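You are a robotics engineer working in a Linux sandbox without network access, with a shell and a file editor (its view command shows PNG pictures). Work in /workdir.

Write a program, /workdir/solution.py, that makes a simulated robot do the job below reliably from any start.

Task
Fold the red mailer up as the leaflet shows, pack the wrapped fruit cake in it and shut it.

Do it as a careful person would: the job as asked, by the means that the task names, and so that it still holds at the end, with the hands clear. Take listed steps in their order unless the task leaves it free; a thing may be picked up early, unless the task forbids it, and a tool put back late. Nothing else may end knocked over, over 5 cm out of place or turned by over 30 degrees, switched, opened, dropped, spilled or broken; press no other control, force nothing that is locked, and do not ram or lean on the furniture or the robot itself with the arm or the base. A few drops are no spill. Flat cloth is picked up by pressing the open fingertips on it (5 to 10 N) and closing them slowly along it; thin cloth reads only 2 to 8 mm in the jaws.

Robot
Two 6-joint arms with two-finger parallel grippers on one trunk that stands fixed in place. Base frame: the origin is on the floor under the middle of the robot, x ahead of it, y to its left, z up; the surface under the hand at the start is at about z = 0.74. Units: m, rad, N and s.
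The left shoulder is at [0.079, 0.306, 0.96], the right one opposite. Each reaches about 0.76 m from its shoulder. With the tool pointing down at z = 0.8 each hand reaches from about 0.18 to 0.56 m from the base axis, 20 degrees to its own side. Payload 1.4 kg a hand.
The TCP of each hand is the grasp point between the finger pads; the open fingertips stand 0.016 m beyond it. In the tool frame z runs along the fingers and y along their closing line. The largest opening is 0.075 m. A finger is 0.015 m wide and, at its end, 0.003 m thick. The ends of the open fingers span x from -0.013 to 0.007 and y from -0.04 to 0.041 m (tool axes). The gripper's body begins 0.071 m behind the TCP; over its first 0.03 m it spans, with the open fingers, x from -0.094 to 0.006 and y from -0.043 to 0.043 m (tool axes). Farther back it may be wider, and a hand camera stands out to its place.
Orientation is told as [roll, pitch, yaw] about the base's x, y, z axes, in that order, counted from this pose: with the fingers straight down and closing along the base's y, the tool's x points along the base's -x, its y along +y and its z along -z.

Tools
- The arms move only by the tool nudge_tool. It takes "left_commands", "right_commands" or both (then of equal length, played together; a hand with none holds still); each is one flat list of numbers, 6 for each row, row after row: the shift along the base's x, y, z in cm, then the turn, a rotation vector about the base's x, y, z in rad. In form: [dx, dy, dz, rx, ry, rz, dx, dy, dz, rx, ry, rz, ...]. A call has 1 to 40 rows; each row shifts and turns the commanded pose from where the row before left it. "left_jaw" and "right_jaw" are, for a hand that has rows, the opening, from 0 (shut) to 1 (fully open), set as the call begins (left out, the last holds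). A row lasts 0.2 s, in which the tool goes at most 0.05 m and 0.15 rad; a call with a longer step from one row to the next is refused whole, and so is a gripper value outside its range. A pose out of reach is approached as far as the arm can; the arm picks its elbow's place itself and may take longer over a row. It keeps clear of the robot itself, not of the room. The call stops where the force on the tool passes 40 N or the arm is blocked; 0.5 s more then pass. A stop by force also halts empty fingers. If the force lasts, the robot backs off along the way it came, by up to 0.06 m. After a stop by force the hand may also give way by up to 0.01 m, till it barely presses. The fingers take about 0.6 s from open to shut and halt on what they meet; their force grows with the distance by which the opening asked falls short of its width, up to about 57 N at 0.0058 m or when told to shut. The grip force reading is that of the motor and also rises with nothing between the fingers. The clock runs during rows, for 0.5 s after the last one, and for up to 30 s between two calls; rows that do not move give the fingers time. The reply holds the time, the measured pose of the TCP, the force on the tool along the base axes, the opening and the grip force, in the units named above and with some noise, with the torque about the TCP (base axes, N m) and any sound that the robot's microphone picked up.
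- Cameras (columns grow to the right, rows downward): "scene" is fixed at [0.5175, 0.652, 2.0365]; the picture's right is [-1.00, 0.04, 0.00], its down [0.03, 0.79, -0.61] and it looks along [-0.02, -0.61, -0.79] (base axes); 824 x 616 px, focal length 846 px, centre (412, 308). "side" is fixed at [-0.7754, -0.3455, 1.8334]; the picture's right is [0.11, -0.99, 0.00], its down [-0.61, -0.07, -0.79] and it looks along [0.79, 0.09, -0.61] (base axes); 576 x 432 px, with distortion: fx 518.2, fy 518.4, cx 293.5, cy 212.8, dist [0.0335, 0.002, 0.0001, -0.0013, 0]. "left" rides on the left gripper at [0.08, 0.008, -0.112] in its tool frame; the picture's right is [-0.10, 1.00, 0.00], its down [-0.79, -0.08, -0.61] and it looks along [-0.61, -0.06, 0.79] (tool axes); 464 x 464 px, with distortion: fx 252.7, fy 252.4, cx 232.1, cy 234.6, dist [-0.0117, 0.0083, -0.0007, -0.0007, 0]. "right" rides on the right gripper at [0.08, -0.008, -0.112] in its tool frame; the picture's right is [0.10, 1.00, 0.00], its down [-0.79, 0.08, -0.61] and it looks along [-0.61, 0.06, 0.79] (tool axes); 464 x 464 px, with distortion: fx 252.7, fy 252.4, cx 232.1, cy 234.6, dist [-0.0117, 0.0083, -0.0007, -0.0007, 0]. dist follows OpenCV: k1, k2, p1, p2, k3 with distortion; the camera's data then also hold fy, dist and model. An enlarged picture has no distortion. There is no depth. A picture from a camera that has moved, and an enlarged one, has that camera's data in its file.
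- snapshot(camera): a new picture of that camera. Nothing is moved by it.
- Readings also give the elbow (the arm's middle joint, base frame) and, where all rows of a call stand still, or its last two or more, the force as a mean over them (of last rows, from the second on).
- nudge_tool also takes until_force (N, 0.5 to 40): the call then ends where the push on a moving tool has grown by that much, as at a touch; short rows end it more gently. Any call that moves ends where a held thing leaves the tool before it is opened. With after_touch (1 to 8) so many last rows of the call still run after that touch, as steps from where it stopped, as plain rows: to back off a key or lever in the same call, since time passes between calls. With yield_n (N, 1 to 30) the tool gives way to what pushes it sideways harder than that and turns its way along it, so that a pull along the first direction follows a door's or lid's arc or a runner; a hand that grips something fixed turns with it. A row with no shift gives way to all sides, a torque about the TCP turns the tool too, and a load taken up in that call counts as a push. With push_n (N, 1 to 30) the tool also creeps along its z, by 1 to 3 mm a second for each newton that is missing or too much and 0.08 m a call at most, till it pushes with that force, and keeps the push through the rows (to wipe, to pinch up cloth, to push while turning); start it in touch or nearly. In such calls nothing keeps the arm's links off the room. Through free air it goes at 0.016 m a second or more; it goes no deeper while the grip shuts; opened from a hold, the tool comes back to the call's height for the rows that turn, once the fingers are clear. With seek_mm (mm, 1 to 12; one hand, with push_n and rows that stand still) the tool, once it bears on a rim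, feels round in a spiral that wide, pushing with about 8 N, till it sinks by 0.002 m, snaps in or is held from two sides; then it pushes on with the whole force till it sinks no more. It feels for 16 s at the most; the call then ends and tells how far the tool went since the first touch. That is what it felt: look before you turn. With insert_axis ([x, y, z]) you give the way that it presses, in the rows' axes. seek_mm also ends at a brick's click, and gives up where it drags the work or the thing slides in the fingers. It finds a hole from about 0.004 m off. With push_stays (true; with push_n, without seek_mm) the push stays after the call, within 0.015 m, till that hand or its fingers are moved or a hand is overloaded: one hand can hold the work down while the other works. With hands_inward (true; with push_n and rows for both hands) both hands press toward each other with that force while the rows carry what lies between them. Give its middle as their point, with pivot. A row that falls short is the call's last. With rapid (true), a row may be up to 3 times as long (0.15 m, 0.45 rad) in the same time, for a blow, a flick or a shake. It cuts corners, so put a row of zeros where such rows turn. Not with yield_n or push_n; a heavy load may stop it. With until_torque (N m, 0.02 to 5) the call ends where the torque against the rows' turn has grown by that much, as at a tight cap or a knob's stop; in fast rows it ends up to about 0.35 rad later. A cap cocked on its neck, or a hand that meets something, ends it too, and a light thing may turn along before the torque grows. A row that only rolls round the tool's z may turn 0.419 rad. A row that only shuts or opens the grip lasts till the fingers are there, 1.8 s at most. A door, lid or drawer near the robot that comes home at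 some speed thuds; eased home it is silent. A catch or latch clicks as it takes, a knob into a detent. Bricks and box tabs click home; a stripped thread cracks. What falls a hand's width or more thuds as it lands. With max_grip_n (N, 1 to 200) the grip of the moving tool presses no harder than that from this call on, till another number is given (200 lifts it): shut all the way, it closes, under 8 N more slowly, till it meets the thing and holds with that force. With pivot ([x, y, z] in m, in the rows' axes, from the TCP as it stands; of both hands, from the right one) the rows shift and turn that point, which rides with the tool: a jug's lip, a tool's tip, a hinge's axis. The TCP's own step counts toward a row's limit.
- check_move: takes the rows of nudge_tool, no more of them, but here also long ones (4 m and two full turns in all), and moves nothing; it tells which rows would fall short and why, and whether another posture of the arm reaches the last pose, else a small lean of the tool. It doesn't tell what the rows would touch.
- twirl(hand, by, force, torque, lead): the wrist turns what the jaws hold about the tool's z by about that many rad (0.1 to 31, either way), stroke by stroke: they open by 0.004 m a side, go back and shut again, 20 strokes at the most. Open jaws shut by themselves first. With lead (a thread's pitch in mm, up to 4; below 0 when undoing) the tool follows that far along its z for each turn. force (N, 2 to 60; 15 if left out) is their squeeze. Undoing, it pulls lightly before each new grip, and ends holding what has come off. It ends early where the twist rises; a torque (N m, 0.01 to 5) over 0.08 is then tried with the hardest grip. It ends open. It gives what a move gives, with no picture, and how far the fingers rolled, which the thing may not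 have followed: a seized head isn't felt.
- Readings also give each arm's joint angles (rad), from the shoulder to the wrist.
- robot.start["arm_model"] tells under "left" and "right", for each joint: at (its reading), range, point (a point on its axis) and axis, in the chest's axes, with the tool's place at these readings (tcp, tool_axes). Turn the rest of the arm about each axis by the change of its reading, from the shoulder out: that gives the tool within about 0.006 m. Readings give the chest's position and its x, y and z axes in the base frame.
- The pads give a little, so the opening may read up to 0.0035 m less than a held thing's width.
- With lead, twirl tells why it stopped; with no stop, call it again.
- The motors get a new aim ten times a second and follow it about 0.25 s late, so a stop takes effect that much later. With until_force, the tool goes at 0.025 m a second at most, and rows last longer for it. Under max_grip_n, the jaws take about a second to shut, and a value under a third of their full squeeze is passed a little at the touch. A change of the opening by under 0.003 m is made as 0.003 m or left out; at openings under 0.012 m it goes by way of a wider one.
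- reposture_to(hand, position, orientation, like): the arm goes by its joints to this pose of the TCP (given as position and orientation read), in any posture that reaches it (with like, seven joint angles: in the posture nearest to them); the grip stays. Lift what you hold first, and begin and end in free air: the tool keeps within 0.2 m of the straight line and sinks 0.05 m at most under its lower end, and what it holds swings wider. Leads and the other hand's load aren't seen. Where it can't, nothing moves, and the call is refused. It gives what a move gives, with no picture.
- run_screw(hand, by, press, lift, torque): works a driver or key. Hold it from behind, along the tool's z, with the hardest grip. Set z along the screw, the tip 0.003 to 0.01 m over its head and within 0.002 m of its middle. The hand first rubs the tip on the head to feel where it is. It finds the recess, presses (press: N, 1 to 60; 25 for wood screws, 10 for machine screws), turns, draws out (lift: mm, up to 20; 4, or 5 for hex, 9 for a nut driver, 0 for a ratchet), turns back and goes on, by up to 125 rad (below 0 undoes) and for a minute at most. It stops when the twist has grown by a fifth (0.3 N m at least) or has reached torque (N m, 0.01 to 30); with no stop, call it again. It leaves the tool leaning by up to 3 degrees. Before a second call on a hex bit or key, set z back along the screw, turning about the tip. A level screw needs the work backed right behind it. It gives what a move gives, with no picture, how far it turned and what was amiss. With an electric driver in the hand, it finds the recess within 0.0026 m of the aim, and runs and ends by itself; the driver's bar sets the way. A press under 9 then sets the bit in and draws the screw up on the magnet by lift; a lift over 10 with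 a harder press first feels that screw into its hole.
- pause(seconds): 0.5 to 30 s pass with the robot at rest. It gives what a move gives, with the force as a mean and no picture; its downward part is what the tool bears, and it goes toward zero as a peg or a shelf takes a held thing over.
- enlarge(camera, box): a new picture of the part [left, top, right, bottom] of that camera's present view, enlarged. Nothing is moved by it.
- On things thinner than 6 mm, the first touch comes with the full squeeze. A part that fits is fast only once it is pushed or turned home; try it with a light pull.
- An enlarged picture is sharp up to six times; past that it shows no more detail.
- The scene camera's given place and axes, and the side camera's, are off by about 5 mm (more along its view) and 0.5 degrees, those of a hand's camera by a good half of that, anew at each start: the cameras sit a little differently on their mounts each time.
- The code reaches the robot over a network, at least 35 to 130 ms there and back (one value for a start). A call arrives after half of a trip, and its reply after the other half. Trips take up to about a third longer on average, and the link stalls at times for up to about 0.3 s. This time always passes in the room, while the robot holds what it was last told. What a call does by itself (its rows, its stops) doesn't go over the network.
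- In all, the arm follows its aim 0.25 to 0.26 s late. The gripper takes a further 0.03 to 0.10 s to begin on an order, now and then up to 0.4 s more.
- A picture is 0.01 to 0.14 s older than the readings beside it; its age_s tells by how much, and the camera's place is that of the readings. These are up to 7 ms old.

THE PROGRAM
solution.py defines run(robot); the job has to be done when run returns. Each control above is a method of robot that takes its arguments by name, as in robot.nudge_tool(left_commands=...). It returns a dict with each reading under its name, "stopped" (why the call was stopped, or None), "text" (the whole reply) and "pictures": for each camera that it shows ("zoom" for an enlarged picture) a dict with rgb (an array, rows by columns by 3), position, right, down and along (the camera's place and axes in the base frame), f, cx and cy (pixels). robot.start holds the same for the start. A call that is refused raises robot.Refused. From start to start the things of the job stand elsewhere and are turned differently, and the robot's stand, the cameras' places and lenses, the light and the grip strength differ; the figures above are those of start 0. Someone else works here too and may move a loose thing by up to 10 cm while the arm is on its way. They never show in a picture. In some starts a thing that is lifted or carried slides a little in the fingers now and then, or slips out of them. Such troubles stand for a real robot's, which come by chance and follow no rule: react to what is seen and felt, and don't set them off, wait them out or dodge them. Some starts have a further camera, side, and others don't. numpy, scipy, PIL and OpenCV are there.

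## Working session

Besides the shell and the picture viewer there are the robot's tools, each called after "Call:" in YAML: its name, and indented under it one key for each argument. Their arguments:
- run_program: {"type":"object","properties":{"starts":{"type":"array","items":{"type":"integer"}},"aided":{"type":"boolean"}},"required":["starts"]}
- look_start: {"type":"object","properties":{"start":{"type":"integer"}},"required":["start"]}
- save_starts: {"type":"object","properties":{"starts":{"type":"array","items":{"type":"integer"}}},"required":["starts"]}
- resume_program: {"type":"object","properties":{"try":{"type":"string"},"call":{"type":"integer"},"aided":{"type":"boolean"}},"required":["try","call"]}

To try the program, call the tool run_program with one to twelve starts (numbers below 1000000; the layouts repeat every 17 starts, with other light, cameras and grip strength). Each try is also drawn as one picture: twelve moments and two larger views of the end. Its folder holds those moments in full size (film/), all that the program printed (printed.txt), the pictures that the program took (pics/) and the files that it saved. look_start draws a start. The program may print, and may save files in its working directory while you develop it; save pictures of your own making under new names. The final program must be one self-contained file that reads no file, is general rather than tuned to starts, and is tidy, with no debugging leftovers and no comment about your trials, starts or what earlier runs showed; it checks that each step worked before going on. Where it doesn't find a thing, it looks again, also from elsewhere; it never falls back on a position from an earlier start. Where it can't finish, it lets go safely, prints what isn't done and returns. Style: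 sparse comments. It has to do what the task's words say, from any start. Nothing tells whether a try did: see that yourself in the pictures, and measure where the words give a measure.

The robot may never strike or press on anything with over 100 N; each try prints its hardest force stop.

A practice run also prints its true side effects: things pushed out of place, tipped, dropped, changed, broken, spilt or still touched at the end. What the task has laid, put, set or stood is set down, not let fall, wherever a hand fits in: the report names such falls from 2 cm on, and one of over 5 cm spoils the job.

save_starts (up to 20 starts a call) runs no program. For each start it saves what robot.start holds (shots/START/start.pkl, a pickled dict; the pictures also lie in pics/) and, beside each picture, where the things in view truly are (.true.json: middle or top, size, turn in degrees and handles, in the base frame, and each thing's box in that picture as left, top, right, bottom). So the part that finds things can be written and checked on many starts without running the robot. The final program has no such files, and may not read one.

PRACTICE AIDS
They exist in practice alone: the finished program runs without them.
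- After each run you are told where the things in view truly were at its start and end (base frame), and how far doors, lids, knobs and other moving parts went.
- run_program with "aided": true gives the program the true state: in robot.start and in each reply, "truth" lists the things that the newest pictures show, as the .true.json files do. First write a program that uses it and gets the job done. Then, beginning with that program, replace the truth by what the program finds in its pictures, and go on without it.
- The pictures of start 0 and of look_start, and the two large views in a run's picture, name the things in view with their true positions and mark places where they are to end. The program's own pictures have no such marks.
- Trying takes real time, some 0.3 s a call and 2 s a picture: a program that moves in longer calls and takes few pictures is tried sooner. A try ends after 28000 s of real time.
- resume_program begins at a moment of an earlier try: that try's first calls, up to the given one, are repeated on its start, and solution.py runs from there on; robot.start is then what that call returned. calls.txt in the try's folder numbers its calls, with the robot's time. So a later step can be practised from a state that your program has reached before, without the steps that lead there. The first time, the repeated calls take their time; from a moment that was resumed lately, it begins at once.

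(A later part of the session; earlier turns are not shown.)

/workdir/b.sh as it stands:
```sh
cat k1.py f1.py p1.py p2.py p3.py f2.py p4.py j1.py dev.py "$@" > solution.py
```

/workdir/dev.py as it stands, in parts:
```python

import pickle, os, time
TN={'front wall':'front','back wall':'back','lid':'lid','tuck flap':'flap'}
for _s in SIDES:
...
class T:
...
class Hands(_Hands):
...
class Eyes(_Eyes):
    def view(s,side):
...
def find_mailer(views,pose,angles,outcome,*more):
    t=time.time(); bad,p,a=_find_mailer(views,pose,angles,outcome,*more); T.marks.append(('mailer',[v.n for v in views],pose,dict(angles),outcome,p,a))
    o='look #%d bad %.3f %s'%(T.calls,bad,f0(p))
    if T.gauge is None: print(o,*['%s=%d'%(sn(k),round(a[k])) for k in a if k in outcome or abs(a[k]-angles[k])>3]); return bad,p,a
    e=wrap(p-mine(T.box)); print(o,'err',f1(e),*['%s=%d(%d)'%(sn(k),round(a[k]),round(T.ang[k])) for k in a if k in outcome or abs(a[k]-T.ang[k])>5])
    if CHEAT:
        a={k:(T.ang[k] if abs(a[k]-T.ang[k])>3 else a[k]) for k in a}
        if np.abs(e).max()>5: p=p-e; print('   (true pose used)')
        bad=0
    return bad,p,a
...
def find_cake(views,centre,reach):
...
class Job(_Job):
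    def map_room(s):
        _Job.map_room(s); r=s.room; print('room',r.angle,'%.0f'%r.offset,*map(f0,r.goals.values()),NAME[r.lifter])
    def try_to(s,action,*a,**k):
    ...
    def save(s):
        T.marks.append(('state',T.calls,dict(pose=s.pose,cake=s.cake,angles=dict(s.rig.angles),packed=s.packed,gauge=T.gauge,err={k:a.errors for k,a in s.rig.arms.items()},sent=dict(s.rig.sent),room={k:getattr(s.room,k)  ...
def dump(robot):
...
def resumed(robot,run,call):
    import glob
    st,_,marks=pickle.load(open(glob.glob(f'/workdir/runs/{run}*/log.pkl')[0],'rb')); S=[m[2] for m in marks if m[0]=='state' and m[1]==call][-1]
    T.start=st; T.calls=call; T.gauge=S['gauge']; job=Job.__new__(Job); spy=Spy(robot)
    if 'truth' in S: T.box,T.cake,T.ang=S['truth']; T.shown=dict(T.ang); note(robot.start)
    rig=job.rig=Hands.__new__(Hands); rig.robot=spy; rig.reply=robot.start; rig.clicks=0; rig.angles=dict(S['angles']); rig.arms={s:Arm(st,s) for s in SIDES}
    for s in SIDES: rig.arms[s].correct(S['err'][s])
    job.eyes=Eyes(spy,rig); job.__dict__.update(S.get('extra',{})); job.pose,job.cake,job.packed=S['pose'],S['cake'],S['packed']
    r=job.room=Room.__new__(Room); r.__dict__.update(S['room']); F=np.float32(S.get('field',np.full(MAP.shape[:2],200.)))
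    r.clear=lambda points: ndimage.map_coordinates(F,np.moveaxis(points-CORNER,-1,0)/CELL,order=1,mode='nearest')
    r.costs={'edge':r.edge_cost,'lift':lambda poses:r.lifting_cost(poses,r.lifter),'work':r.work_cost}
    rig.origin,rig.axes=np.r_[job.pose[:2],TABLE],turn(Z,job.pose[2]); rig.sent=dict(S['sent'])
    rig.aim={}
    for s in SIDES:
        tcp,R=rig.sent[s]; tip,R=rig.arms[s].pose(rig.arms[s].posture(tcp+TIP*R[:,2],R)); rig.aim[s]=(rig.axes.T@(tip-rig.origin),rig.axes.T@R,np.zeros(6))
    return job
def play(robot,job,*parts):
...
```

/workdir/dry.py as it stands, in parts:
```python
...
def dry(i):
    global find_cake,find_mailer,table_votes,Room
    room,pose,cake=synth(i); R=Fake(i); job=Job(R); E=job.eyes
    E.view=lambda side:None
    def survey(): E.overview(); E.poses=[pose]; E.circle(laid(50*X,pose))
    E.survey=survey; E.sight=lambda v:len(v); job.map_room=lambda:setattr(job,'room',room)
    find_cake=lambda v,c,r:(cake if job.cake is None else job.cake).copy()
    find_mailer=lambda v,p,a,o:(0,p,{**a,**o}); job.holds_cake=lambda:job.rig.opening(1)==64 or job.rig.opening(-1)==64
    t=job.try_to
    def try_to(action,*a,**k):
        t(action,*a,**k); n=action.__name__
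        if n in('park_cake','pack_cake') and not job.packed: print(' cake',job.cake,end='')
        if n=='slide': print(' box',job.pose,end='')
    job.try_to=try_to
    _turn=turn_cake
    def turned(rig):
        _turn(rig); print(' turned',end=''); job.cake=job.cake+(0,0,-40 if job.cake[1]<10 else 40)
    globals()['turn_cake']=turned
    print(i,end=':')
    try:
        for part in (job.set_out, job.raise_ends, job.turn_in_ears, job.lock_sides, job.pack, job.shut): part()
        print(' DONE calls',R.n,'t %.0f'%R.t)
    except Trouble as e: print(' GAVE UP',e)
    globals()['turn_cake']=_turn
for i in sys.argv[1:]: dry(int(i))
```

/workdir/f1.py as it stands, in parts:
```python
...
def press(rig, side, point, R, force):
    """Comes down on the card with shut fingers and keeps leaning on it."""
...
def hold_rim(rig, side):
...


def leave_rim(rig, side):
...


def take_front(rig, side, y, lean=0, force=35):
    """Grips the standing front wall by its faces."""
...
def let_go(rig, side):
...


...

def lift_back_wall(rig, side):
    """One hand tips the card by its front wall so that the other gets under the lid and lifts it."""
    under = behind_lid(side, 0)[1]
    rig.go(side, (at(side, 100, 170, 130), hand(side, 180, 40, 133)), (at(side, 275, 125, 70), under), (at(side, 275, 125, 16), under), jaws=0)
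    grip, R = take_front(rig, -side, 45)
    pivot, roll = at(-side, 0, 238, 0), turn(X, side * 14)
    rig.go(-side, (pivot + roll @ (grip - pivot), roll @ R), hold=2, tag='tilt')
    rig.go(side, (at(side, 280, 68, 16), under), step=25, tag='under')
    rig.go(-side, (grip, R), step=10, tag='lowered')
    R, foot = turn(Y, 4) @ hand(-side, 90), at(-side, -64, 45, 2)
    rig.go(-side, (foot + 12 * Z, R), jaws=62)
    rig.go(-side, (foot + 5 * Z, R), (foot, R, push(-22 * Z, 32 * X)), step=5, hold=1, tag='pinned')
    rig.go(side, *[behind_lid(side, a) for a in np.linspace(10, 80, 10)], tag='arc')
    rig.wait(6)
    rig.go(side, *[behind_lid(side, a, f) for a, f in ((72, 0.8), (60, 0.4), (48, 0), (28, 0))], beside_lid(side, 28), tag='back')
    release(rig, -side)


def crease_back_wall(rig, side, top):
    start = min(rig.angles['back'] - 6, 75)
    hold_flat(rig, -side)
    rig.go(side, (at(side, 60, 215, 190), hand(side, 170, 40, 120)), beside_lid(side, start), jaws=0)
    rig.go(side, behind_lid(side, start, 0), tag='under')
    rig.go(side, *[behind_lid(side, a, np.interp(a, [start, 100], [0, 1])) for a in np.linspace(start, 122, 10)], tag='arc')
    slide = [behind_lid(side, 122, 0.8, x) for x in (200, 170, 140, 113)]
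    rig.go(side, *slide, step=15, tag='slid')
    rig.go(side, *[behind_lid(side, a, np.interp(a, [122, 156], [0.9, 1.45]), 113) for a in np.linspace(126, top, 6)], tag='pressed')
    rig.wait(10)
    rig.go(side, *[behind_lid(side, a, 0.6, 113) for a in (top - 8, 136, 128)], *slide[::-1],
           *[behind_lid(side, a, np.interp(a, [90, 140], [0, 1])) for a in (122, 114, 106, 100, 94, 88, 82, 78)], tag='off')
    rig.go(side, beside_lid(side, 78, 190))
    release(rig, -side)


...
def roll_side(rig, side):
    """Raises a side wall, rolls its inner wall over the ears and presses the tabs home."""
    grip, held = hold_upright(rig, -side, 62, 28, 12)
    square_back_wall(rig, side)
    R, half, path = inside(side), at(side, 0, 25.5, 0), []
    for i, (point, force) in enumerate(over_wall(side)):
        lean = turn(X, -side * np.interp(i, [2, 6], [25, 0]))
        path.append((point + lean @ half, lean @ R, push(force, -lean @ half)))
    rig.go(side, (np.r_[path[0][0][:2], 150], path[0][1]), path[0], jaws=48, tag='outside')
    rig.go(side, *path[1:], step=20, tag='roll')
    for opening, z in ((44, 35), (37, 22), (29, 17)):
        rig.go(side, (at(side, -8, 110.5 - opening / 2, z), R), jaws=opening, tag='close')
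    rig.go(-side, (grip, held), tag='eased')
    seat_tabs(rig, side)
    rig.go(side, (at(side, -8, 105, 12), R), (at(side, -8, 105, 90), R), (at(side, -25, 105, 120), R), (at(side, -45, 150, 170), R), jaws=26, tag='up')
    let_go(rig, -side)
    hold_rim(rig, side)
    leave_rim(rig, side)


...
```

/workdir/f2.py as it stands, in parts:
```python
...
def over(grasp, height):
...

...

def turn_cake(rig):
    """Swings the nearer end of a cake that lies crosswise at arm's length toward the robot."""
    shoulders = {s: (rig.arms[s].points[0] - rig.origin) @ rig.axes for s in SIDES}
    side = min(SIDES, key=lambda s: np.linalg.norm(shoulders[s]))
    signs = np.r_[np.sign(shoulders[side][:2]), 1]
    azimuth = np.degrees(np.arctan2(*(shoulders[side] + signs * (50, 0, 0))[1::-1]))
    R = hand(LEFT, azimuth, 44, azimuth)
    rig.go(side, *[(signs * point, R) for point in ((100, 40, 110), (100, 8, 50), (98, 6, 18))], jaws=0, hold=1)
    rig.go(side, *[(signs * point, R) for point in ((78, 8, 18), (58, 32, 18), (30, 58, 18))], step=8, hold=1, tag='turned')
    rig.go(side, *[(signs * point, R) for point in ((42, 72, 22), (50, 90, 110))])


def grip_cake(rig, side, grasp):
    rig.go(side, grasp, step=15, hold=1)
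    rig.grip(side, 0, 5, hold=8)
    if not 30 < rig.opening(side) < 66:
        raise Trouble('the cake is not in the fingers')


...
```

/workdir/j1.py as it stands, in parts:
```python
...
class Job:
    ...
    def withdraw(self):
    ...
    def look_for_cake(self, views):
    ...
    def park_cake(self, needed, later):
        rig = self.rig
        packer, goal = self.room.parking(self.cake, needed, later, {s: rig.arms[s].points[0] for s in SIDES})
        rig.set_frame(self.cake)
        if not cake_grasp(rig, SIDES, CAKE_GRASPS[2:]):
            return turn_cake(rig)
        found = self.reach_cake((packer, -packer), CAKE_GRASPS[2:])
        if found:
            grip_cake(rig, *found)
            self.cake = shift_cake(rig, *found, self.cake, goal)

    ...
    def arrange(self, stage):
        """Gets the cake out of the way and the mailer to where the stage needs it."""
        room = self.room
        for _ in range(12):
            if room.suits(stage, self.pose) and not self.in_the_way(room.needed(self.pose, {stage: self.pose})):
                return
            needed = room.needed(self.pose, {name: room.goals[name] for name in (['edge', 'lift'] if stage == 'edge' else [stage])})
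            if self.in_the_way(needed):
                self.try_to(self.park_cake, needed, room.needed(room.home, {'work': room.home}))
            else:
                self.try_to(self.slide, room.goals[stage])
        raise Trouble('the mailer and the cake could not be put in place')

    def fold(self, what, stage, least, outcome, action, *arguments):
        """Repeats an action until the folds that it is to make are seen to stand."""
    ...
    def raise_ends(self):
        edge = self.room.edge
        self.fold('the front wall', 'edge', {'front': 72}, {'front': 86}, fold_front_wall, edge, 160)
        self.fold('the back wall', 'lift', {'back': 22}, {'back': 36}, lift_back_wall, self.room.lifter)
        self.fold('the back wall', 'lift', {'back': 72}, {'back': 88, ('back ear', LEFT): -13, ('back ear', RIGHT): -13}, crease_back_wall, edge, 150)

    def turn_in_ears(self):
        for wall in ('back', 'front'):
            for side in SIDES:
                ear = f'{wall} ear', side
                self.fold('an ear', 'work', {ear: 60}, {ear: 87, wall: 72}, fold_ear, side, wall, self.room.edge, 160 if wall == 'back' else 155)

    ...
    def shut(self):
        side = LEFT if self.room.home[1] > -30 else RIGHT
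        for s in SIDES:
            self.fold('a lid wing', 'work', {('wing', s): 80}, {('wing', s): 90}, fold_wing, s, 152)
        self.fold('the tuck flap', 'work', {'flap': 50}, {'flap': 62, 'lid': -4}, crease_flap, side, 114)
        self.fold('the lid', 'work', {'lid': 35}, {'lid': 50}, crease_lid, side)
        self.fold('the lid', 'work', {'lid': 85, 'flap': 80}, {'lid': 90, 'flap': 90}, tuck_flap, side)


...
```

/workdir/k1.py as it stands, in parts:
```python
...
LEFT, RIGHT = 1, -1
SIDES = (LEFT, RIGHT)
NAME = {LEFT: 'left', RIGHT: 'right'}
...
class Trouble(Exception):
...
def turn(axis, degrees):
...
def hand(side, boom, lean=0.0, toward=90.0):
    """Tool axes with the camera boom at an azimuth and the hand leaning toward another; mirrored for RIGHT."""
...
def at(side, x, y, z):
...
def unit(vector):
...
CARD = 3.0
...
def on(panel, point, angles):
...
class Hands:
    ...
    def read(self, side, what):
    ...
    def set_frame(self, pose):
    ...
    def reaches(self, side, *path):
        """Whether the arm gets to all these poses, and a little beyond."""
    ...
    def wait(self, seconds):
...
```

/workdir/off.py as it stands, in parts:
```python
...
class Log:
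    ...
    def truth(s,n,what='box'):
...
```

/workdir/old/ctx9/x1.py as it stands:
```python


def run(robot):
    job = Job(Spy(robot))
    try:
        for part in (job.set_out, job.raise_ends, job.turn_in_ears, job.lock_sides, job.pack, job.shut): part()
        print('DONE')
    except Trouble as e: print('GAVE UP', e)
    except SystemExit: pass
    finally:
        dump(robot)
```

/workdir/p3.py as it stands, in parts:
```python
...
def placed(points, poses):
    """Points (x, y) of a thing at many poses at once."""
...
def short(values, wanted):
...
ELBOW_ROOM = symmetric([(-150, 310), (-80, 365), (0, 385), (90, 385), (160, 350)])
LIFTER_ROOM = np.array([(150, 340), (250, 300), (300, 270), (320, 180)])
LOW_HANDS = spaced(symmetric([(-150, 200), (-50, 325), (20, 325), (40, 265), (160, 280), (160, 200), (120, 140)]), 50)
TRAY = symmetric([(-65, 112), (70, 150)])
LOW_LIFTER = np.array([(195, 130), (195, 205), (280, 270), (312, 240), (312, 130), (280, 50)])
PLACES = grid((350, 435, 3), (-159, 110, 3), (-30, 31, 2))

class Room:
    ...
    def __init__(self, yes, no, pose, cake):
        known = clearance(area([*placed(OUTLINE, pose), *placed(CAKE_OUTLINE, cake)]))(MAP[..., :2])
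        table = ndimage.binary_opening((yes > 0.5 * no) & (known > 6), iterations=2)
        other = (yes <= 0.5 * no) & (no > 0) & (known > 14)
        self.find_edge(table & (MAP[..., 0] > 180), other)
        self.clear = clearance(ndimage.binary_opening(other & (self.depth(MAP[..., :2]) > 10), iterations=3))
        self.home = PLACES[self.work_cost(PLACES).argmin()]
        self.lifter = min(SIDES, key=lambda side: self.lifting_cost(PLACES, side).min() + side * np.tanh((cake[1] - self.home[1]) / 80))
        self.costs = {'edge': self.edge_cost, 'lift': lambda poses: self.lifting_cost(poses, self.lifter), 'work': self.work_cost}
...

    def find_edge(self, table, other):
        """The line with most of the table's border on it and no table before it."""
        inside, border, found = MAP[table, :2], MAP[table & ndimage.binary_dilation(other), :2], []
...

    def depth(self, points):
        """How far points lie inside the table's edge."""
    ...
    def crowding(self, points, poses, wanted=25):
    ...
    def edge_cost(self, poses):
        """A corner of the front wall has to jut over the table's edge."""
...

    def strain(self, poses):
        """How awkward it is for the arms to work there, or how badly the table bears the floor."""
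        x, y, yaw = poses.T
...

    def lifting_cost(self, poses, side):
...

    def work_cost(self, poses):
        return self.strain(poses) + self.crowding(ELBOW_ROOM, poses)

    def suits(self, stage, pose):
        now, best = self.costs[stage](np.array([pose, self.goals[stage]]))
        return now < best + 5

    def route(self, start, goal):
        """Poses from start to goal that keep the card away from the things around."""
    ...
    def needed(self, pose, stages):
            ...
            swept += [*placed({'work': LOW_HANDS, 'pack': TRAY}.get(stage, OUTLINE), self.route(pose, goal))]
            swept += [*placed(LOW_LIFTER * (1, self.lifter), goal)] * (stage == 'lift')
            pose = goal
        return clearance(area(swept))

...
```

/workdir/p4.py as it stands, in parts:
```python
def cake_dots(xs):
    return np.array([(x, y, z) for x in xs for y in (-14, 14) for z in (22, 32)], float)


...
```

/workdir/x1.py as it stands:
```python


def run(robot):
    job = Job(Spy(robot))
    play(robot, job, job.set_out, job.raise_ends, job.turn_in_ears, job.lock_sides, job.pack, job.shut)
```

View /workdir/v/m.png

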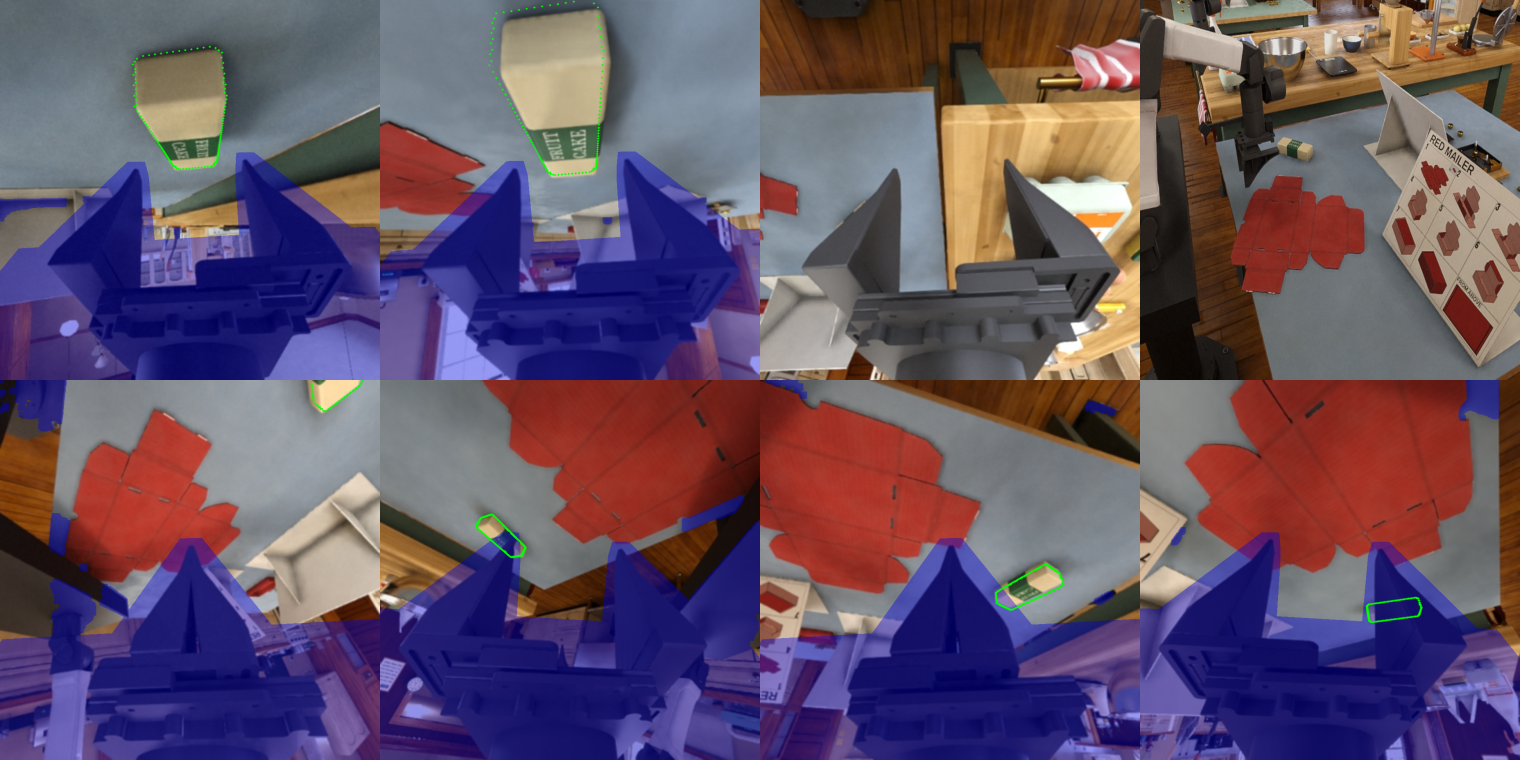

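```bash
cd /workdir && cat > ed.py <<'E'
def sub(f,a,b,n=1):
    s=open(f).read(); assert s.count(a)>=1,(f,a); open(f,'w').write(s.replace(a,b) if n==0 else s.replace(a,b,n))
def between(f,a,b,new):
    s=open(f).read(); i=s.index(a); j=s.index(b,i+1) if b else len(s); open(f,'w').write(s[:i]+new+s[j:])
E
python3 - <<'E'
from ed import *
between('f1.py','def lift_back_wall','def crease_back_wall','''def break_back_crease(rig, side):
    """One hand pins the back wall, the other swings the floor up by the front wall; let down again, the lid stands off the table."""
    grip, R = take_front(rig, side, 45)
    pinning, hinge, foot = hand(-side, 90, 20, 110), np.array([61.5, 0, 1.5]), np.array([-61.5, 0, 1.5])
    rig.go(-side, (at(-side, 95, 75, 110), pinning), jaws=0)
    press(rig, -side, at(-side, 95, 55, CARD), pinning, 24)

    def swung(angle, strain=0.0):
        floor, wall = turn(Y, angle), turn(Y, min(angle, 30))
        return hinge + floor @ (foot - hinge) + wall @ (grip - foot), wall @ R, 3 * strain * floor[:, 2]

    rig.go(side, *[swung(a, 1) for a in np.linspace(6, 64, 9)], step=20, tag='swung')
    rig.wait(9)
    rig.go(side, *[swung(a) for a in (54, 44, 34)], step=20, tag='eased')
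    rig.go(-side, (None, None), (rig.aim[-side][0] + 20 * Z, None), (at(-side, 85, 130, 150), pinning), tag='released')
    rig.go(side, *[swung(a) for a in (25, 15, 6, 0)], step=15, tag='lowered')
    let_go(rig, side)


''')
sub('f1.py','''    rig.go(side, (at(side, -8, 105, 12), R), (at(side, -8, 105, 90), R), (at(side, -25, 105, 120), R), (at(side, -45, 150, 170), R), jaws=26, tag='up')
    let_go(rig, -side)
    hold_rim(rig, side)
    leave_rim(rig, side)
''','''    rig.go(side, (at(side, -8, 105, 12), R), (at(side, -8, 105, 85), R), jaws=26, tag='up')
    rig.grip(side, 0, hold=2)
    press(rig, side, at(side, -8, 103, 66.5), R, 22)
    rig.go(side, (None, None), (at(side, -8, 105, 90), R), (at(side, -25, 105, 120), R), (at(side, -45, 150, 170), R), tag='pressed')
    let_go(rig, -side)
''')
between('f2.py','def turn_cake','def grip_cake','''def rakes(rig, side):
    """Fingertip paths that draw a crosswise cake nearer: by its far edge, or at the last by an end."""
    shoulder = (rig.arms[side].points[0] - rig.origin) @ rig.axes * (1, 1, 0)
    signs = np.r_[np.sign(shoulder[:2]), 1]
    toward = unit(shoulder - signs * (50, 0, 0))
    azimuth = np.degrees(np.arctan2(toward[1], toward[0]))
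    for along, lean in ((40, 45), (45, 50), (55, 55)):
        start = signs * (along, -27.5, 32) - 18 * np.tan(np.radians(lean)) * toward
        yield [start + 20 * Z + 10 * toward, start, start + signs * (0, 80, 0)], hand(LEFT, azimuth, lean, azimuth)
    yield signs * [(100, 8, 50), (98, 4, 18), (78, 4, 18), (58, 26, 18), (30, 50, 18), (42, 66, 22)], hand(LEFT, azimuth, 46, azimuth)


def rake_cake(rig):
    sides = sorted(SIDES, key=lambda s: np.linalg.norm(rig.arms[s].points[0] - rig.origin))
    for ways in zip(*(rakes(rig, side) for side in sides)):
        for side, (points, R) in zip(sides, ways):
            if rig.reaches(side, *((point, R) for point in points)):
                rig.go(side, over((points[0], R), 100), jaws=0)
                rig.go(side, *[(point, R) for point in points], step=8, hold=1, tag='raked')
                return rig.go(side, (points[-1] + 15 * Z, R), over((points[-1], R), 110))
    raise Trouble('the cake lies out of reach')


''')
sub('p4.py',"for y in (-14, 14) for z in (22, 32)], float)","for y in (-16, -5, 5, 16)], float)")
sub('p4.py',"[(x, y, z) for x in xs","[(x, y, 37) for x in xs")
sub('j1.py',"            return turn_cake(rig)\n","            rake_cake(rig)\n            return self.look_for_cake(self.withdraw())\n")
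between('j1.py',"        self.fold('the back wall', 'lift', {'back': 22}","\n    def turn_in_ears","""        self.fold('the back wall', 'flat', {'back': 22}, {'back': 34, 'front': 78}, break_back_crease, edge)
        self.fold('the back wall', 'flat', {'back': 72}, {'back': 88, ('back ear', LEFT): -13, ('back ear', RIGHT): -13}, crease_back_wall, edge, 150)
""")
sub('j1.py',"['edge', 'lift'] if stage == 'edge'","['edge', 'flat'] if stage == 'edge'")
between('p3.py',"        self.lifter = ","\n    def find_edge","""        self.costs = {'edge': self.edge_cost, 'flat': self.work_cost, 'work': self.work_cost}
        self.goals = {'edge': PLACES[self.edge_cost(PLACES).argmin()], 'flat': self.home, 'work': self.home}
""")
between('p3.py',"    def strain","    def suits",'''    def work_cost(self, poses):
        """The arms need room and an easy reach, and the table has to bear the floor."""
        x, y, yaw = poses.T
        jutting = short(self.depth(placed([(-61, self.edge * 108)], poses)[:, 0]), 0)
        misses = (x - 392) / 14, yaw / 4, short(-np.abs(y), -45) / 30, y / 100, jutting / 5
        return np.square(misses).sum(0) + self.crowding([*ELBOW_ROOM, (250, self.edge * 290), (300, 90), (300, -90)], poses)

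''')
sub('p3.py',"            swept += [*placed(LOW_LIFTER * (1, self.lifter), goal)] * (stage == 'lift')\n","")
sub('p3.py',"LIFTER_ROOM = np.array([(150, 340), (250, 300), (300, 270), (320, 180)])\n","")
sub('p3.py',"LOW_LIFTER = np.array([(195, 130), (195, 205), (280, 270), (312, 240), (312, 130), (280, 50)])\n","")
# dev
sub('dev.py',",NAME[r.lifter])",")")
sub('dev.py',"'home','lifter','goals'","'home','goals'")
sub('dev.py',"r.costs={'edge':r.edge_cost,'lift':lambda poses:r.lifting_cost(poses,r.lifter),'work':r.work_cost}","r.costs={'edge':r.edge_cost,'flat':r.work_cost,'work':r.work_cost}; r.goals['flat']=r.home")
sub('dev.py',"round(T.ang[k])) for k in a if k in outcome or abs(a[k]-T.ang[k])>5","round(T.ang.get(k,0))) for k in a if k in outcome or abs(a[k]-T.ang.get(k,0))>5")
sub('dev.py',"import pickle, os, time\n","""import pickle, os, time, builtins
VERBOSE=False
def print(*a):
    builtins.print(*a,file=open('log.txt','a'))
    if VERBOSE or str(a[0]).startswith(('Trying','GAVE','DONE','Stopped','The cake')): builtins.print(*[str(x)[:150] for x in a],'#%d'%T.calls)
""")
sub('dry.py',"""    _turn=turn_cake
    def turned(rig):
        _turn(rig); print(' turned',end=''); job.cake=job.cake+(0,0,-40 if job.cake[1]<10 else 40)
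    globals()['turn_cake']=turned
""","""    _turn=rake_cake
    def turned(rig):
        g=rig.go; P=[]
        def go(side,*path,**k):
            if k.get('tag')=='raked': P.extend(p[0] for p in path)
            g(side,*path,**k)
        rig.go=go; _turn(rig); del rig.go
        s=np.sign([P[1][0],P[-1][1]]); d=(0,42,20) if len(P)==3 else (-43,14,13); print(' raked',P[1],end='')
        job.cake=job.cake+np.r_[turn(Z,job.cake[2])[:2,:2]@(s*d[:2]),d[2]*s.prod()]
    globals()['rake_cake']=turned
""")
sub('dry.py',"globals()['turn_cake']=_turn","globals()['rake_cake']=_turn")
E
(python3 dry.py 0 2 4 5 7 8 | cut -c1-330 > /tmp/a.txt) & python3 dry.py 10 11 12 13 14 15 16 | cut -c1-330 > /tmp/b.txt; wait; cat /tmp/a.txt /tmp/b.txt | head -40
cat > t26.py <<'E'
exec(open('off.py').read())
for r in ('074_start14','074_start11','074_start5','070'):
    L=Log(r); o=[]
    for m in L.cakes[1:]:
        if len(o)>9 and len(m[1])>1 or len(o)>12 or min(m[1])<0: continue
        p=find_cake([L.view(n) for n in m[1]],m[2],m[3]); t=L.truth(m[1][0],'cake')[0]
        o.append('%d:'%len(m[1])+('-' if p is None else '%.0f/%.0f'%(np.linalg.norm((p-t)[:2]),((p-t)[2]+90)%180-90))+('' if m[4] is not None else '*'))
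    print(r,*o)
E
python3 t26.py
```

```text
0: cake [656. 134. 164.] box [371. -69. -28.] box [395. -54.   0.]Trying again: the left hand cannot reach [ 18.  45. 134.]
 cake [656. 134. 164.] DONE calls 325 t 834
2: cake [656. 270.  -3.] box [374.  84. -26.] box [395.  54.   2.] cake [656. 270.  -3.] DONE calls 328 t 848
4: raked [-32. -44.  32.] cake [ 648. -147.   53.] cake [593.  33.   5.] cake [680. 174. -11.] box [ 371. -141.  -28.] box [ 416. -102.    0.]Trying again: the left hand cannot reach [-29.  45.  94.]
 cake [680. 174. -11.] DONE calls 343 t 878
5: raked [-42.  50.  32.] cake [646.  36. -59.] cake [656. 142. -15.] box [377. -57. -26.] box [395. -48.   0.]Trying again: the left hand cannot reach [ 18.  45. 134.]
 cake [656. 142. -15.] DONE calls 332 t 854
7: cake [656. 158. 167.] box [371.  51. -28.] box [392. -24.   0.] cake [656. 158. 167.] DONE calls 328 t 849
8: cake [656. 198. -10.] box [371.  -6. -28.] box [392.   0.   0.] cake [656. 198. -10.] DONE calls 328 t 845
10: box [377. -81. -26.] box [398. -66.   0.]Trying again: the left hand cannot reach [  5.  45. 126.]
 cake [666. 137.   6.] DONE calls 314 t 809
11: cake [656. 198. 170.] box [404.   0.   0.] cake [656. 198. 170.] DONE calls 318 t 828
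12: raked [-98.  -4.  18.] cake [676. -35. -83.] raked [50. 53. 32.] cake [ 634.  -40. -103.] cake [ 616. -282. -178.] box [371.  42. -28.] box [404.  72.  -2.] cake [ 616. -282. -178.] DONE calls 341 t 885
13: cake [664. 278.  -2.] box [371.  87. -28.] box [392.  18.   0.] cake [664. 278.  -2.] DONE calls 328 t 848
14: box [371.   6. -28.] box [425.  66.  -6.] cake [656. 238.  -6.] cake [656. 238.  -6.] DONE calls 328 t 845
15: cake [664. 254. 176.] box [371.  87. -28.] box [392.  33.   0.] cake [664. 254. 176.] DONE calls 328 t 847
16: cake [656. 198. -10.] box [374.  72. -26.] box [392.   0.   0.] cake [656. 198. -10.] DONE calls 328 t 849
074_start14 4:7/0 4:3/-1 4:3/-1 4:2/-2 4:2/-3 4:4/-0 4:3/1 4:-* 4:4/-0 4:1/-0 1:2/-0* 1:2/-0* 1:2/-0*
074_start11 1:5/-1
074_start5 4:-* 4:-* 4:-* 4:-* 4:-* 4:-* 4:-* 4:-* 4:-* 4:-*
070 4:6/-1 4:7/-1 4:7/-1 4:6/-1 4:-* 4:6/-1 4:5/-2 4:4/-0 4:5/-3 4:5/-2
```

```bash
cd /workdir && python3 - <<'E'
from ed import *
sub('f1.py',"    grip, R = take_front(rig, side, 45)\n    pinning, hinge, foot = hand(-side, 90, 20, 110)","    grip, R = take_front(rig, side, 50, 20)\n    pinning, hinge, foot = hand(-side, 90, 26, 120)")
sub('j1.py',"break_back_crease, edge)","break_back_crease, self.room.near)")
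sub('j1.py',"        side = LEFT if self.room.home[1] > -30 else RIGHT\n","        side = self.room.near\n")
sub('p3.py',"        self.costs = {'edge'","        self.near = LEFT if self.home[1] > -30 else RIGHT\n        self.costs = {'edge'")
sub('dev.py',"r.goals['flat']=r.home","r.goals['flat']=r.home; r.near=LEFT if r.home[1]>-30 else RIGHT")
E
cat > t27.py <<'E'
import pickle
for f in 'k1 f1'.split(): exec(open(f+'.py').read())
S=pickle.load(open('shots/2/start.pkl','rb'))
class R_: start=S
rig=Hands(R_,S); rig.angles['front']=83
for pose in ((392,-27,0),(392,0,0),(425,66,-6),(416,-102,0),(395,-54,0),(404,0,0),(410,-25,0)):
    rig.set_frame(np.array(pose,float)); side=LEFT if pose[1]>-30 else RIGHT; o=[]
    for lean in (10,20,30):
        R=turn(Y,-7)@hand(side,90,lean); grip=on('front',at(side,-85.5,50,1.5),rig.angles); hinge,foot=np.array([61.5,0,1.5]),np.array([-61.5,0,1.5])
        ok=[w for w in range(10,50,2) if rig.reaches(side,(hinge+turn(Y,64)@(foot-hinge)+turn(Y,w)@(grip-foot),turn(Y,w)@R))]
        o.append(max(ok+[0])-7)
    print(pose,'max lean',o,[rig.reaches(-side,(at(-side,95,55,3),hand(-side,90,l,t)),(at(-side,95,75,110),hand(-side,90,l,t))) for l,t in ((20,110),(26,120),(30,130))])
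E
python3 t27.py; grep -n "call\|^ *1[01][0-9]" runs/074_start14/calls.txt | head -3
```

```text
(392, -27, 0) max lean [11, 17, 25] [True, True, True]
(392, 0, 0) max lean [13, 19, 25] [True, True, True]
(425, 66, -6) max lean [11, 13, 15] [True, True, True]
(416, -102, 0) max lean [15, 17, 21] [False, True, True]
(395, -54, 0) max lean [17, 21, 25] [True, True, True]
(404, 0, 0) max lean [11, 17, 23] [True, True, True]
(410, -25, 0) max lean [9, 15, 21] [True, True, True]
100:100 177.0 s nudge_tool
101:101 177.1 s snapshot
102:102 177.3 s snapshot
```

```bash
cd /workdir && python3 - <<'E'
from ed import *
sub('f1.py',"take_front(rig, side, 50, 20)","take_front(rig, side, 50, 25)")
sub('f1.py',"turn(Y, min(angle, 30))","turn(Y, min(angle, 22))")
E
cat > x2.py <<'E'


def run(robot):
    global VERBOSE
    VERBOSE = True
    job = resumed(robot, '074_start14', 117)
    play(robot, job, job.raise_ends)
E
sh b.sh x2.py
```

```text
(no output)
```

Call:
resume_program:
  try: "074_start14"
  call: 117
  aided: true

```text
start 14: the program ran to its end; ended at 350 s after 72 calls; force stops 0; side effects: none; picture: runs/075_start14/film.png
truly, at the start (base frame, m): red mailer middle [0.388, -0.013, 0.741], turned -112.0 degrees; wrapped fruit cake middle [0.745, 0.204, 0.759], turned -23.0 degrees; red mailer inside top [0.391, -0.015, 0.743], turned -112.0 degrees; leaflet middle [0.33, -0.499, 0.873], turned -137.0 degrees; red mailer right inner wall middle [0.308, -0.207, 0.741], turned to 0.0 degrees (shut 90.0, open 0.0); red mailer right wall top middle [0.321, -0.175, 0.741], turned to 0.0 degrees (shut 90.0, open 0.0); red mailer right outer wall middle [0.334, -0.143, 0.741], turned to 0.0 degrees (shut 90.0, open 0.0); red mailer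 right back ear middle [0.422, -0.17, 0.741], turned to 0.0 degrees (shut 90.0, open 0.0); red mailer right front ear middle [0.253, -0.101, 0.741], turned to -0.0 degrees (shut 90.0, open 0.0); red mailer right lid wing middle [0.513, -0.195, 0.741], turned to 0.0 degrees (shut 90.0, open 0.0); red mailer left inner wall middle [0.467, 0.18, 0.741], turned to 0.0 degrees (shut 90.0, open 0.0); red mailer left front ear middle [0.353, 0.144, 0.741], turned to -0.0 degrees (shut 90.0, open 0.0)
truly, at the end (base frame, m): red mailer middle [0.442, 0.06, 0.741], turned -86.0 degrees; wrapped fruit cake middle [0.697, 0.332, 0.759], turned 3.0 degrees; red mailer inside top [0.446, 0.06, 0.743], turned -86.0 degrees; red mailer right lid wing middle [0.514, -0.056, 0.865], turned to 0.4 degrees (shut 90.0, open 0.0); red mailer left lid wing middle [0.498, 0.184, 0.865], turned to 1.2 degrees (shut 90.0, open 0.0); red mailer tuck flap middle [0.507, 0.064, 0.952], turned to 0.2 degrees (shut 90.0, open 0.0); red mailer lid middle [0.506, 0.064, 0.864], turned to 1.5 degrees (shut 90.0, open 0.0); red mailer right back ear middle [0.52, -0.067, 0.771], turned to -14.0 degrees (shut 90.0, open 0.0); red mailer left back ear middle [0.503, 0.196, 0.771], turned to -14.0 degrees (shut 90.0, open 0.0); red mailer right front ear middle [0.383, -0.076, 0.771], turned to -0.6 degrees (shut 90.0, open 0.0); red mailer left front ear middle [0.366, 0.188, 0.771], turned to -0.7 degrees (shut 90.0, open 0.0); red mailer right wall top middle [0.453, -0.114, 0.742], turned to -0.5 degrees (shut 90.0, open 0.0); red mailer right inner wall middle [0.455, -0.149, 0.742], turned to 0.6 degrees (shut 90.0, open 0.0); red mailer left wall top middle [0.431, 0.235, 0.742], turned to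 -0.1 degrees (shut 90.0, open 0.0); red mailer right outer wall middle [0.451, -0.08, 0.742], turned to 0.1 degrees (shut 90.0, open 0.0); red mailer left inner wall middle [0.429, 0.269, 0.742], turned to -0.0 degrees (shut 90.0, open 0.0)
truly, parts that move: red mailer right inner wall turns from 90 (shut) to 0 (open) degrees: 0 at the start, 0 to 0.8 on the way, 0.6 at the end; red mailer right wall top turns from 90 (shut) to 0 (open) degrees: 0 at the start, -0.6 to 0.9 on the way, -0.5 at the end; red mailer right outer wall turns from 90 (shut) to 0 (open) degrees: 0 at the start, -0.2 to 2.1 on the way, 0.1 at the end; red mailer right back ear turns from 90 (shut) to 0 (open) degrees: 0 at the start, -30.4 to 0.2 on the way, -14 at the end; red mailer right front ear turns from 90 (shut) to 0 (open) degrees: -0 at the start, -10 to 0.1 on the way, -0.6 at the end; red mailer right lid wing turns from 90 (shut) to 0 (open) degrees: 0 at the start, 0 to 0.4 on the way, 0.4 at the end; red mailer left inner wall turns from 90 (shut) to 0 (open) degrees: 0 at the start, 0 to 0.2 on the way, -0 at the end; red mailer left front ear turns from 90 (shut) to 0 (open) degrees: -0 at the start, -10 to -0 on the way, -0.7 at the end
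> park_cake #117 t202 #117
   cake ('[732 207 -23]', (1, 123, 134), '[1.6 -1.5 -0.5]') #120
   shifted l[-118 92 35] e[2 -1 3] F[2 1 -3] w55.1 box[-238 -302 23]/0 cake[-97 98 26]/6 #123
   left cake l[-147 79 110] e[1 -1 0] F[2 1 0] w75.0 cake[-97 99 27]/0 #126
look #133 bad 0.000 [395 22 -1] err [0.6 -1.5 -0.2] #133
   cake ('[680 334 1]', (2, 233, 279), '[-0.8 -2.0 -1.9]') #133
> slide #133 t229 #133
   carried l[-34 76 27] e[1 1 2] F[-1 0 -1] w2.4 box[34 40 4]/1 #137
   let go l[-43 88 98] e[0 1 -1] F[0 1 0] w28.2 #140
look #147 bad 0.000 [429 62 4] err [0.7 -0.3 0.4] #147
   cake ('[680 335 3]', (3, 332, 384), '[-1.1 -1.8 -0.3]') #147
> break_back_crease 1 #147 t251 #147
   touch r[95 -56 5] e[0 -1 2] F[-1 1 4] w0.0 box[2 1 0]/0 #153
   press r[89 -59 -6] e[-6 -4 -9] F[-2 -1 26] w0.0 #154
   swung l[16 51 134] e[2 1 -1] F[-3 1 -4] w2.4 box[36 1 -1]/63 ba=62 fr=43 #155
   eased l[-32 51 94] e[1 1 0] F[2 -2 0] w2.4 box[13 2 -1]/34 ba=34 fr=72 #157
   released r[86 -131 146] e[1 -1 -4] F[1 1 0] w0.0 #158
   lowered l[-63 50 27] e[1 0 1] F[0 -2 4] w2.4 box[2 1 0]/0 ba=29 fr=84 #159
   let go l[-72 82 92] e[-1 0 -1] F[0 0 -1] w28.2 fr=80 #162
look #169 bad 0.000 [432 62 3] err [0.7 -0.6 0.0] fr=81(80) ba=26(29) #169
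   cake ('[681 335 3]', (3, 243, 377), '[-0.2 -1.8 -0.6]') #169
> crease_back_wall 1 150 #169 t295 #169
   touch r[0 -205 1] e[0 0 1] F[-1 0 4] w0.0 #172
   press r[-2 -206 -2] e[-2 -1 -3] F[2 0 24] w0.0 #173
   under l[276 58 59] e[2 3 2] F[-1 2 0] w0.0 box[-1 1 0]/4 Ro=2 #175
   arc l[-42 55 139] e[-3 0 -1] F[2 -1 0] w0.0 box[-1 1 0]/0 Ro=0 ba=123 li=8 #176
   slid l[24 55 49] e[-14 0 2] F[-2 0 4] w0.0 ba=130 li=1 #177
   pressed l[14 54 37] e[-5 -1 6] F[0 -1 21] w0.0 Rbe=-9 ba=142 Lbe=-8 #178
   off l[119 54 196] e[0 -1 1] F[-2 0 0] w0.0 box[-5 1 1]/0 Rbe=-14 ba=88 Lbe=-14 #180
look #189 bad 0.000 [429 63 4] err [0.8 -0.5 -0.1] ba=88(88) Lbe=-15(-14) Rbe=-15(-14) #189
   cake ('[682 335 3]', (2, 260, 297), '[0.8 -2.0 -0.4]') #189
DONE #189
```

```bash
cd /workdir && sh b.sh x1.py && python3 -c "import solution"
```

```text
(no output)
```

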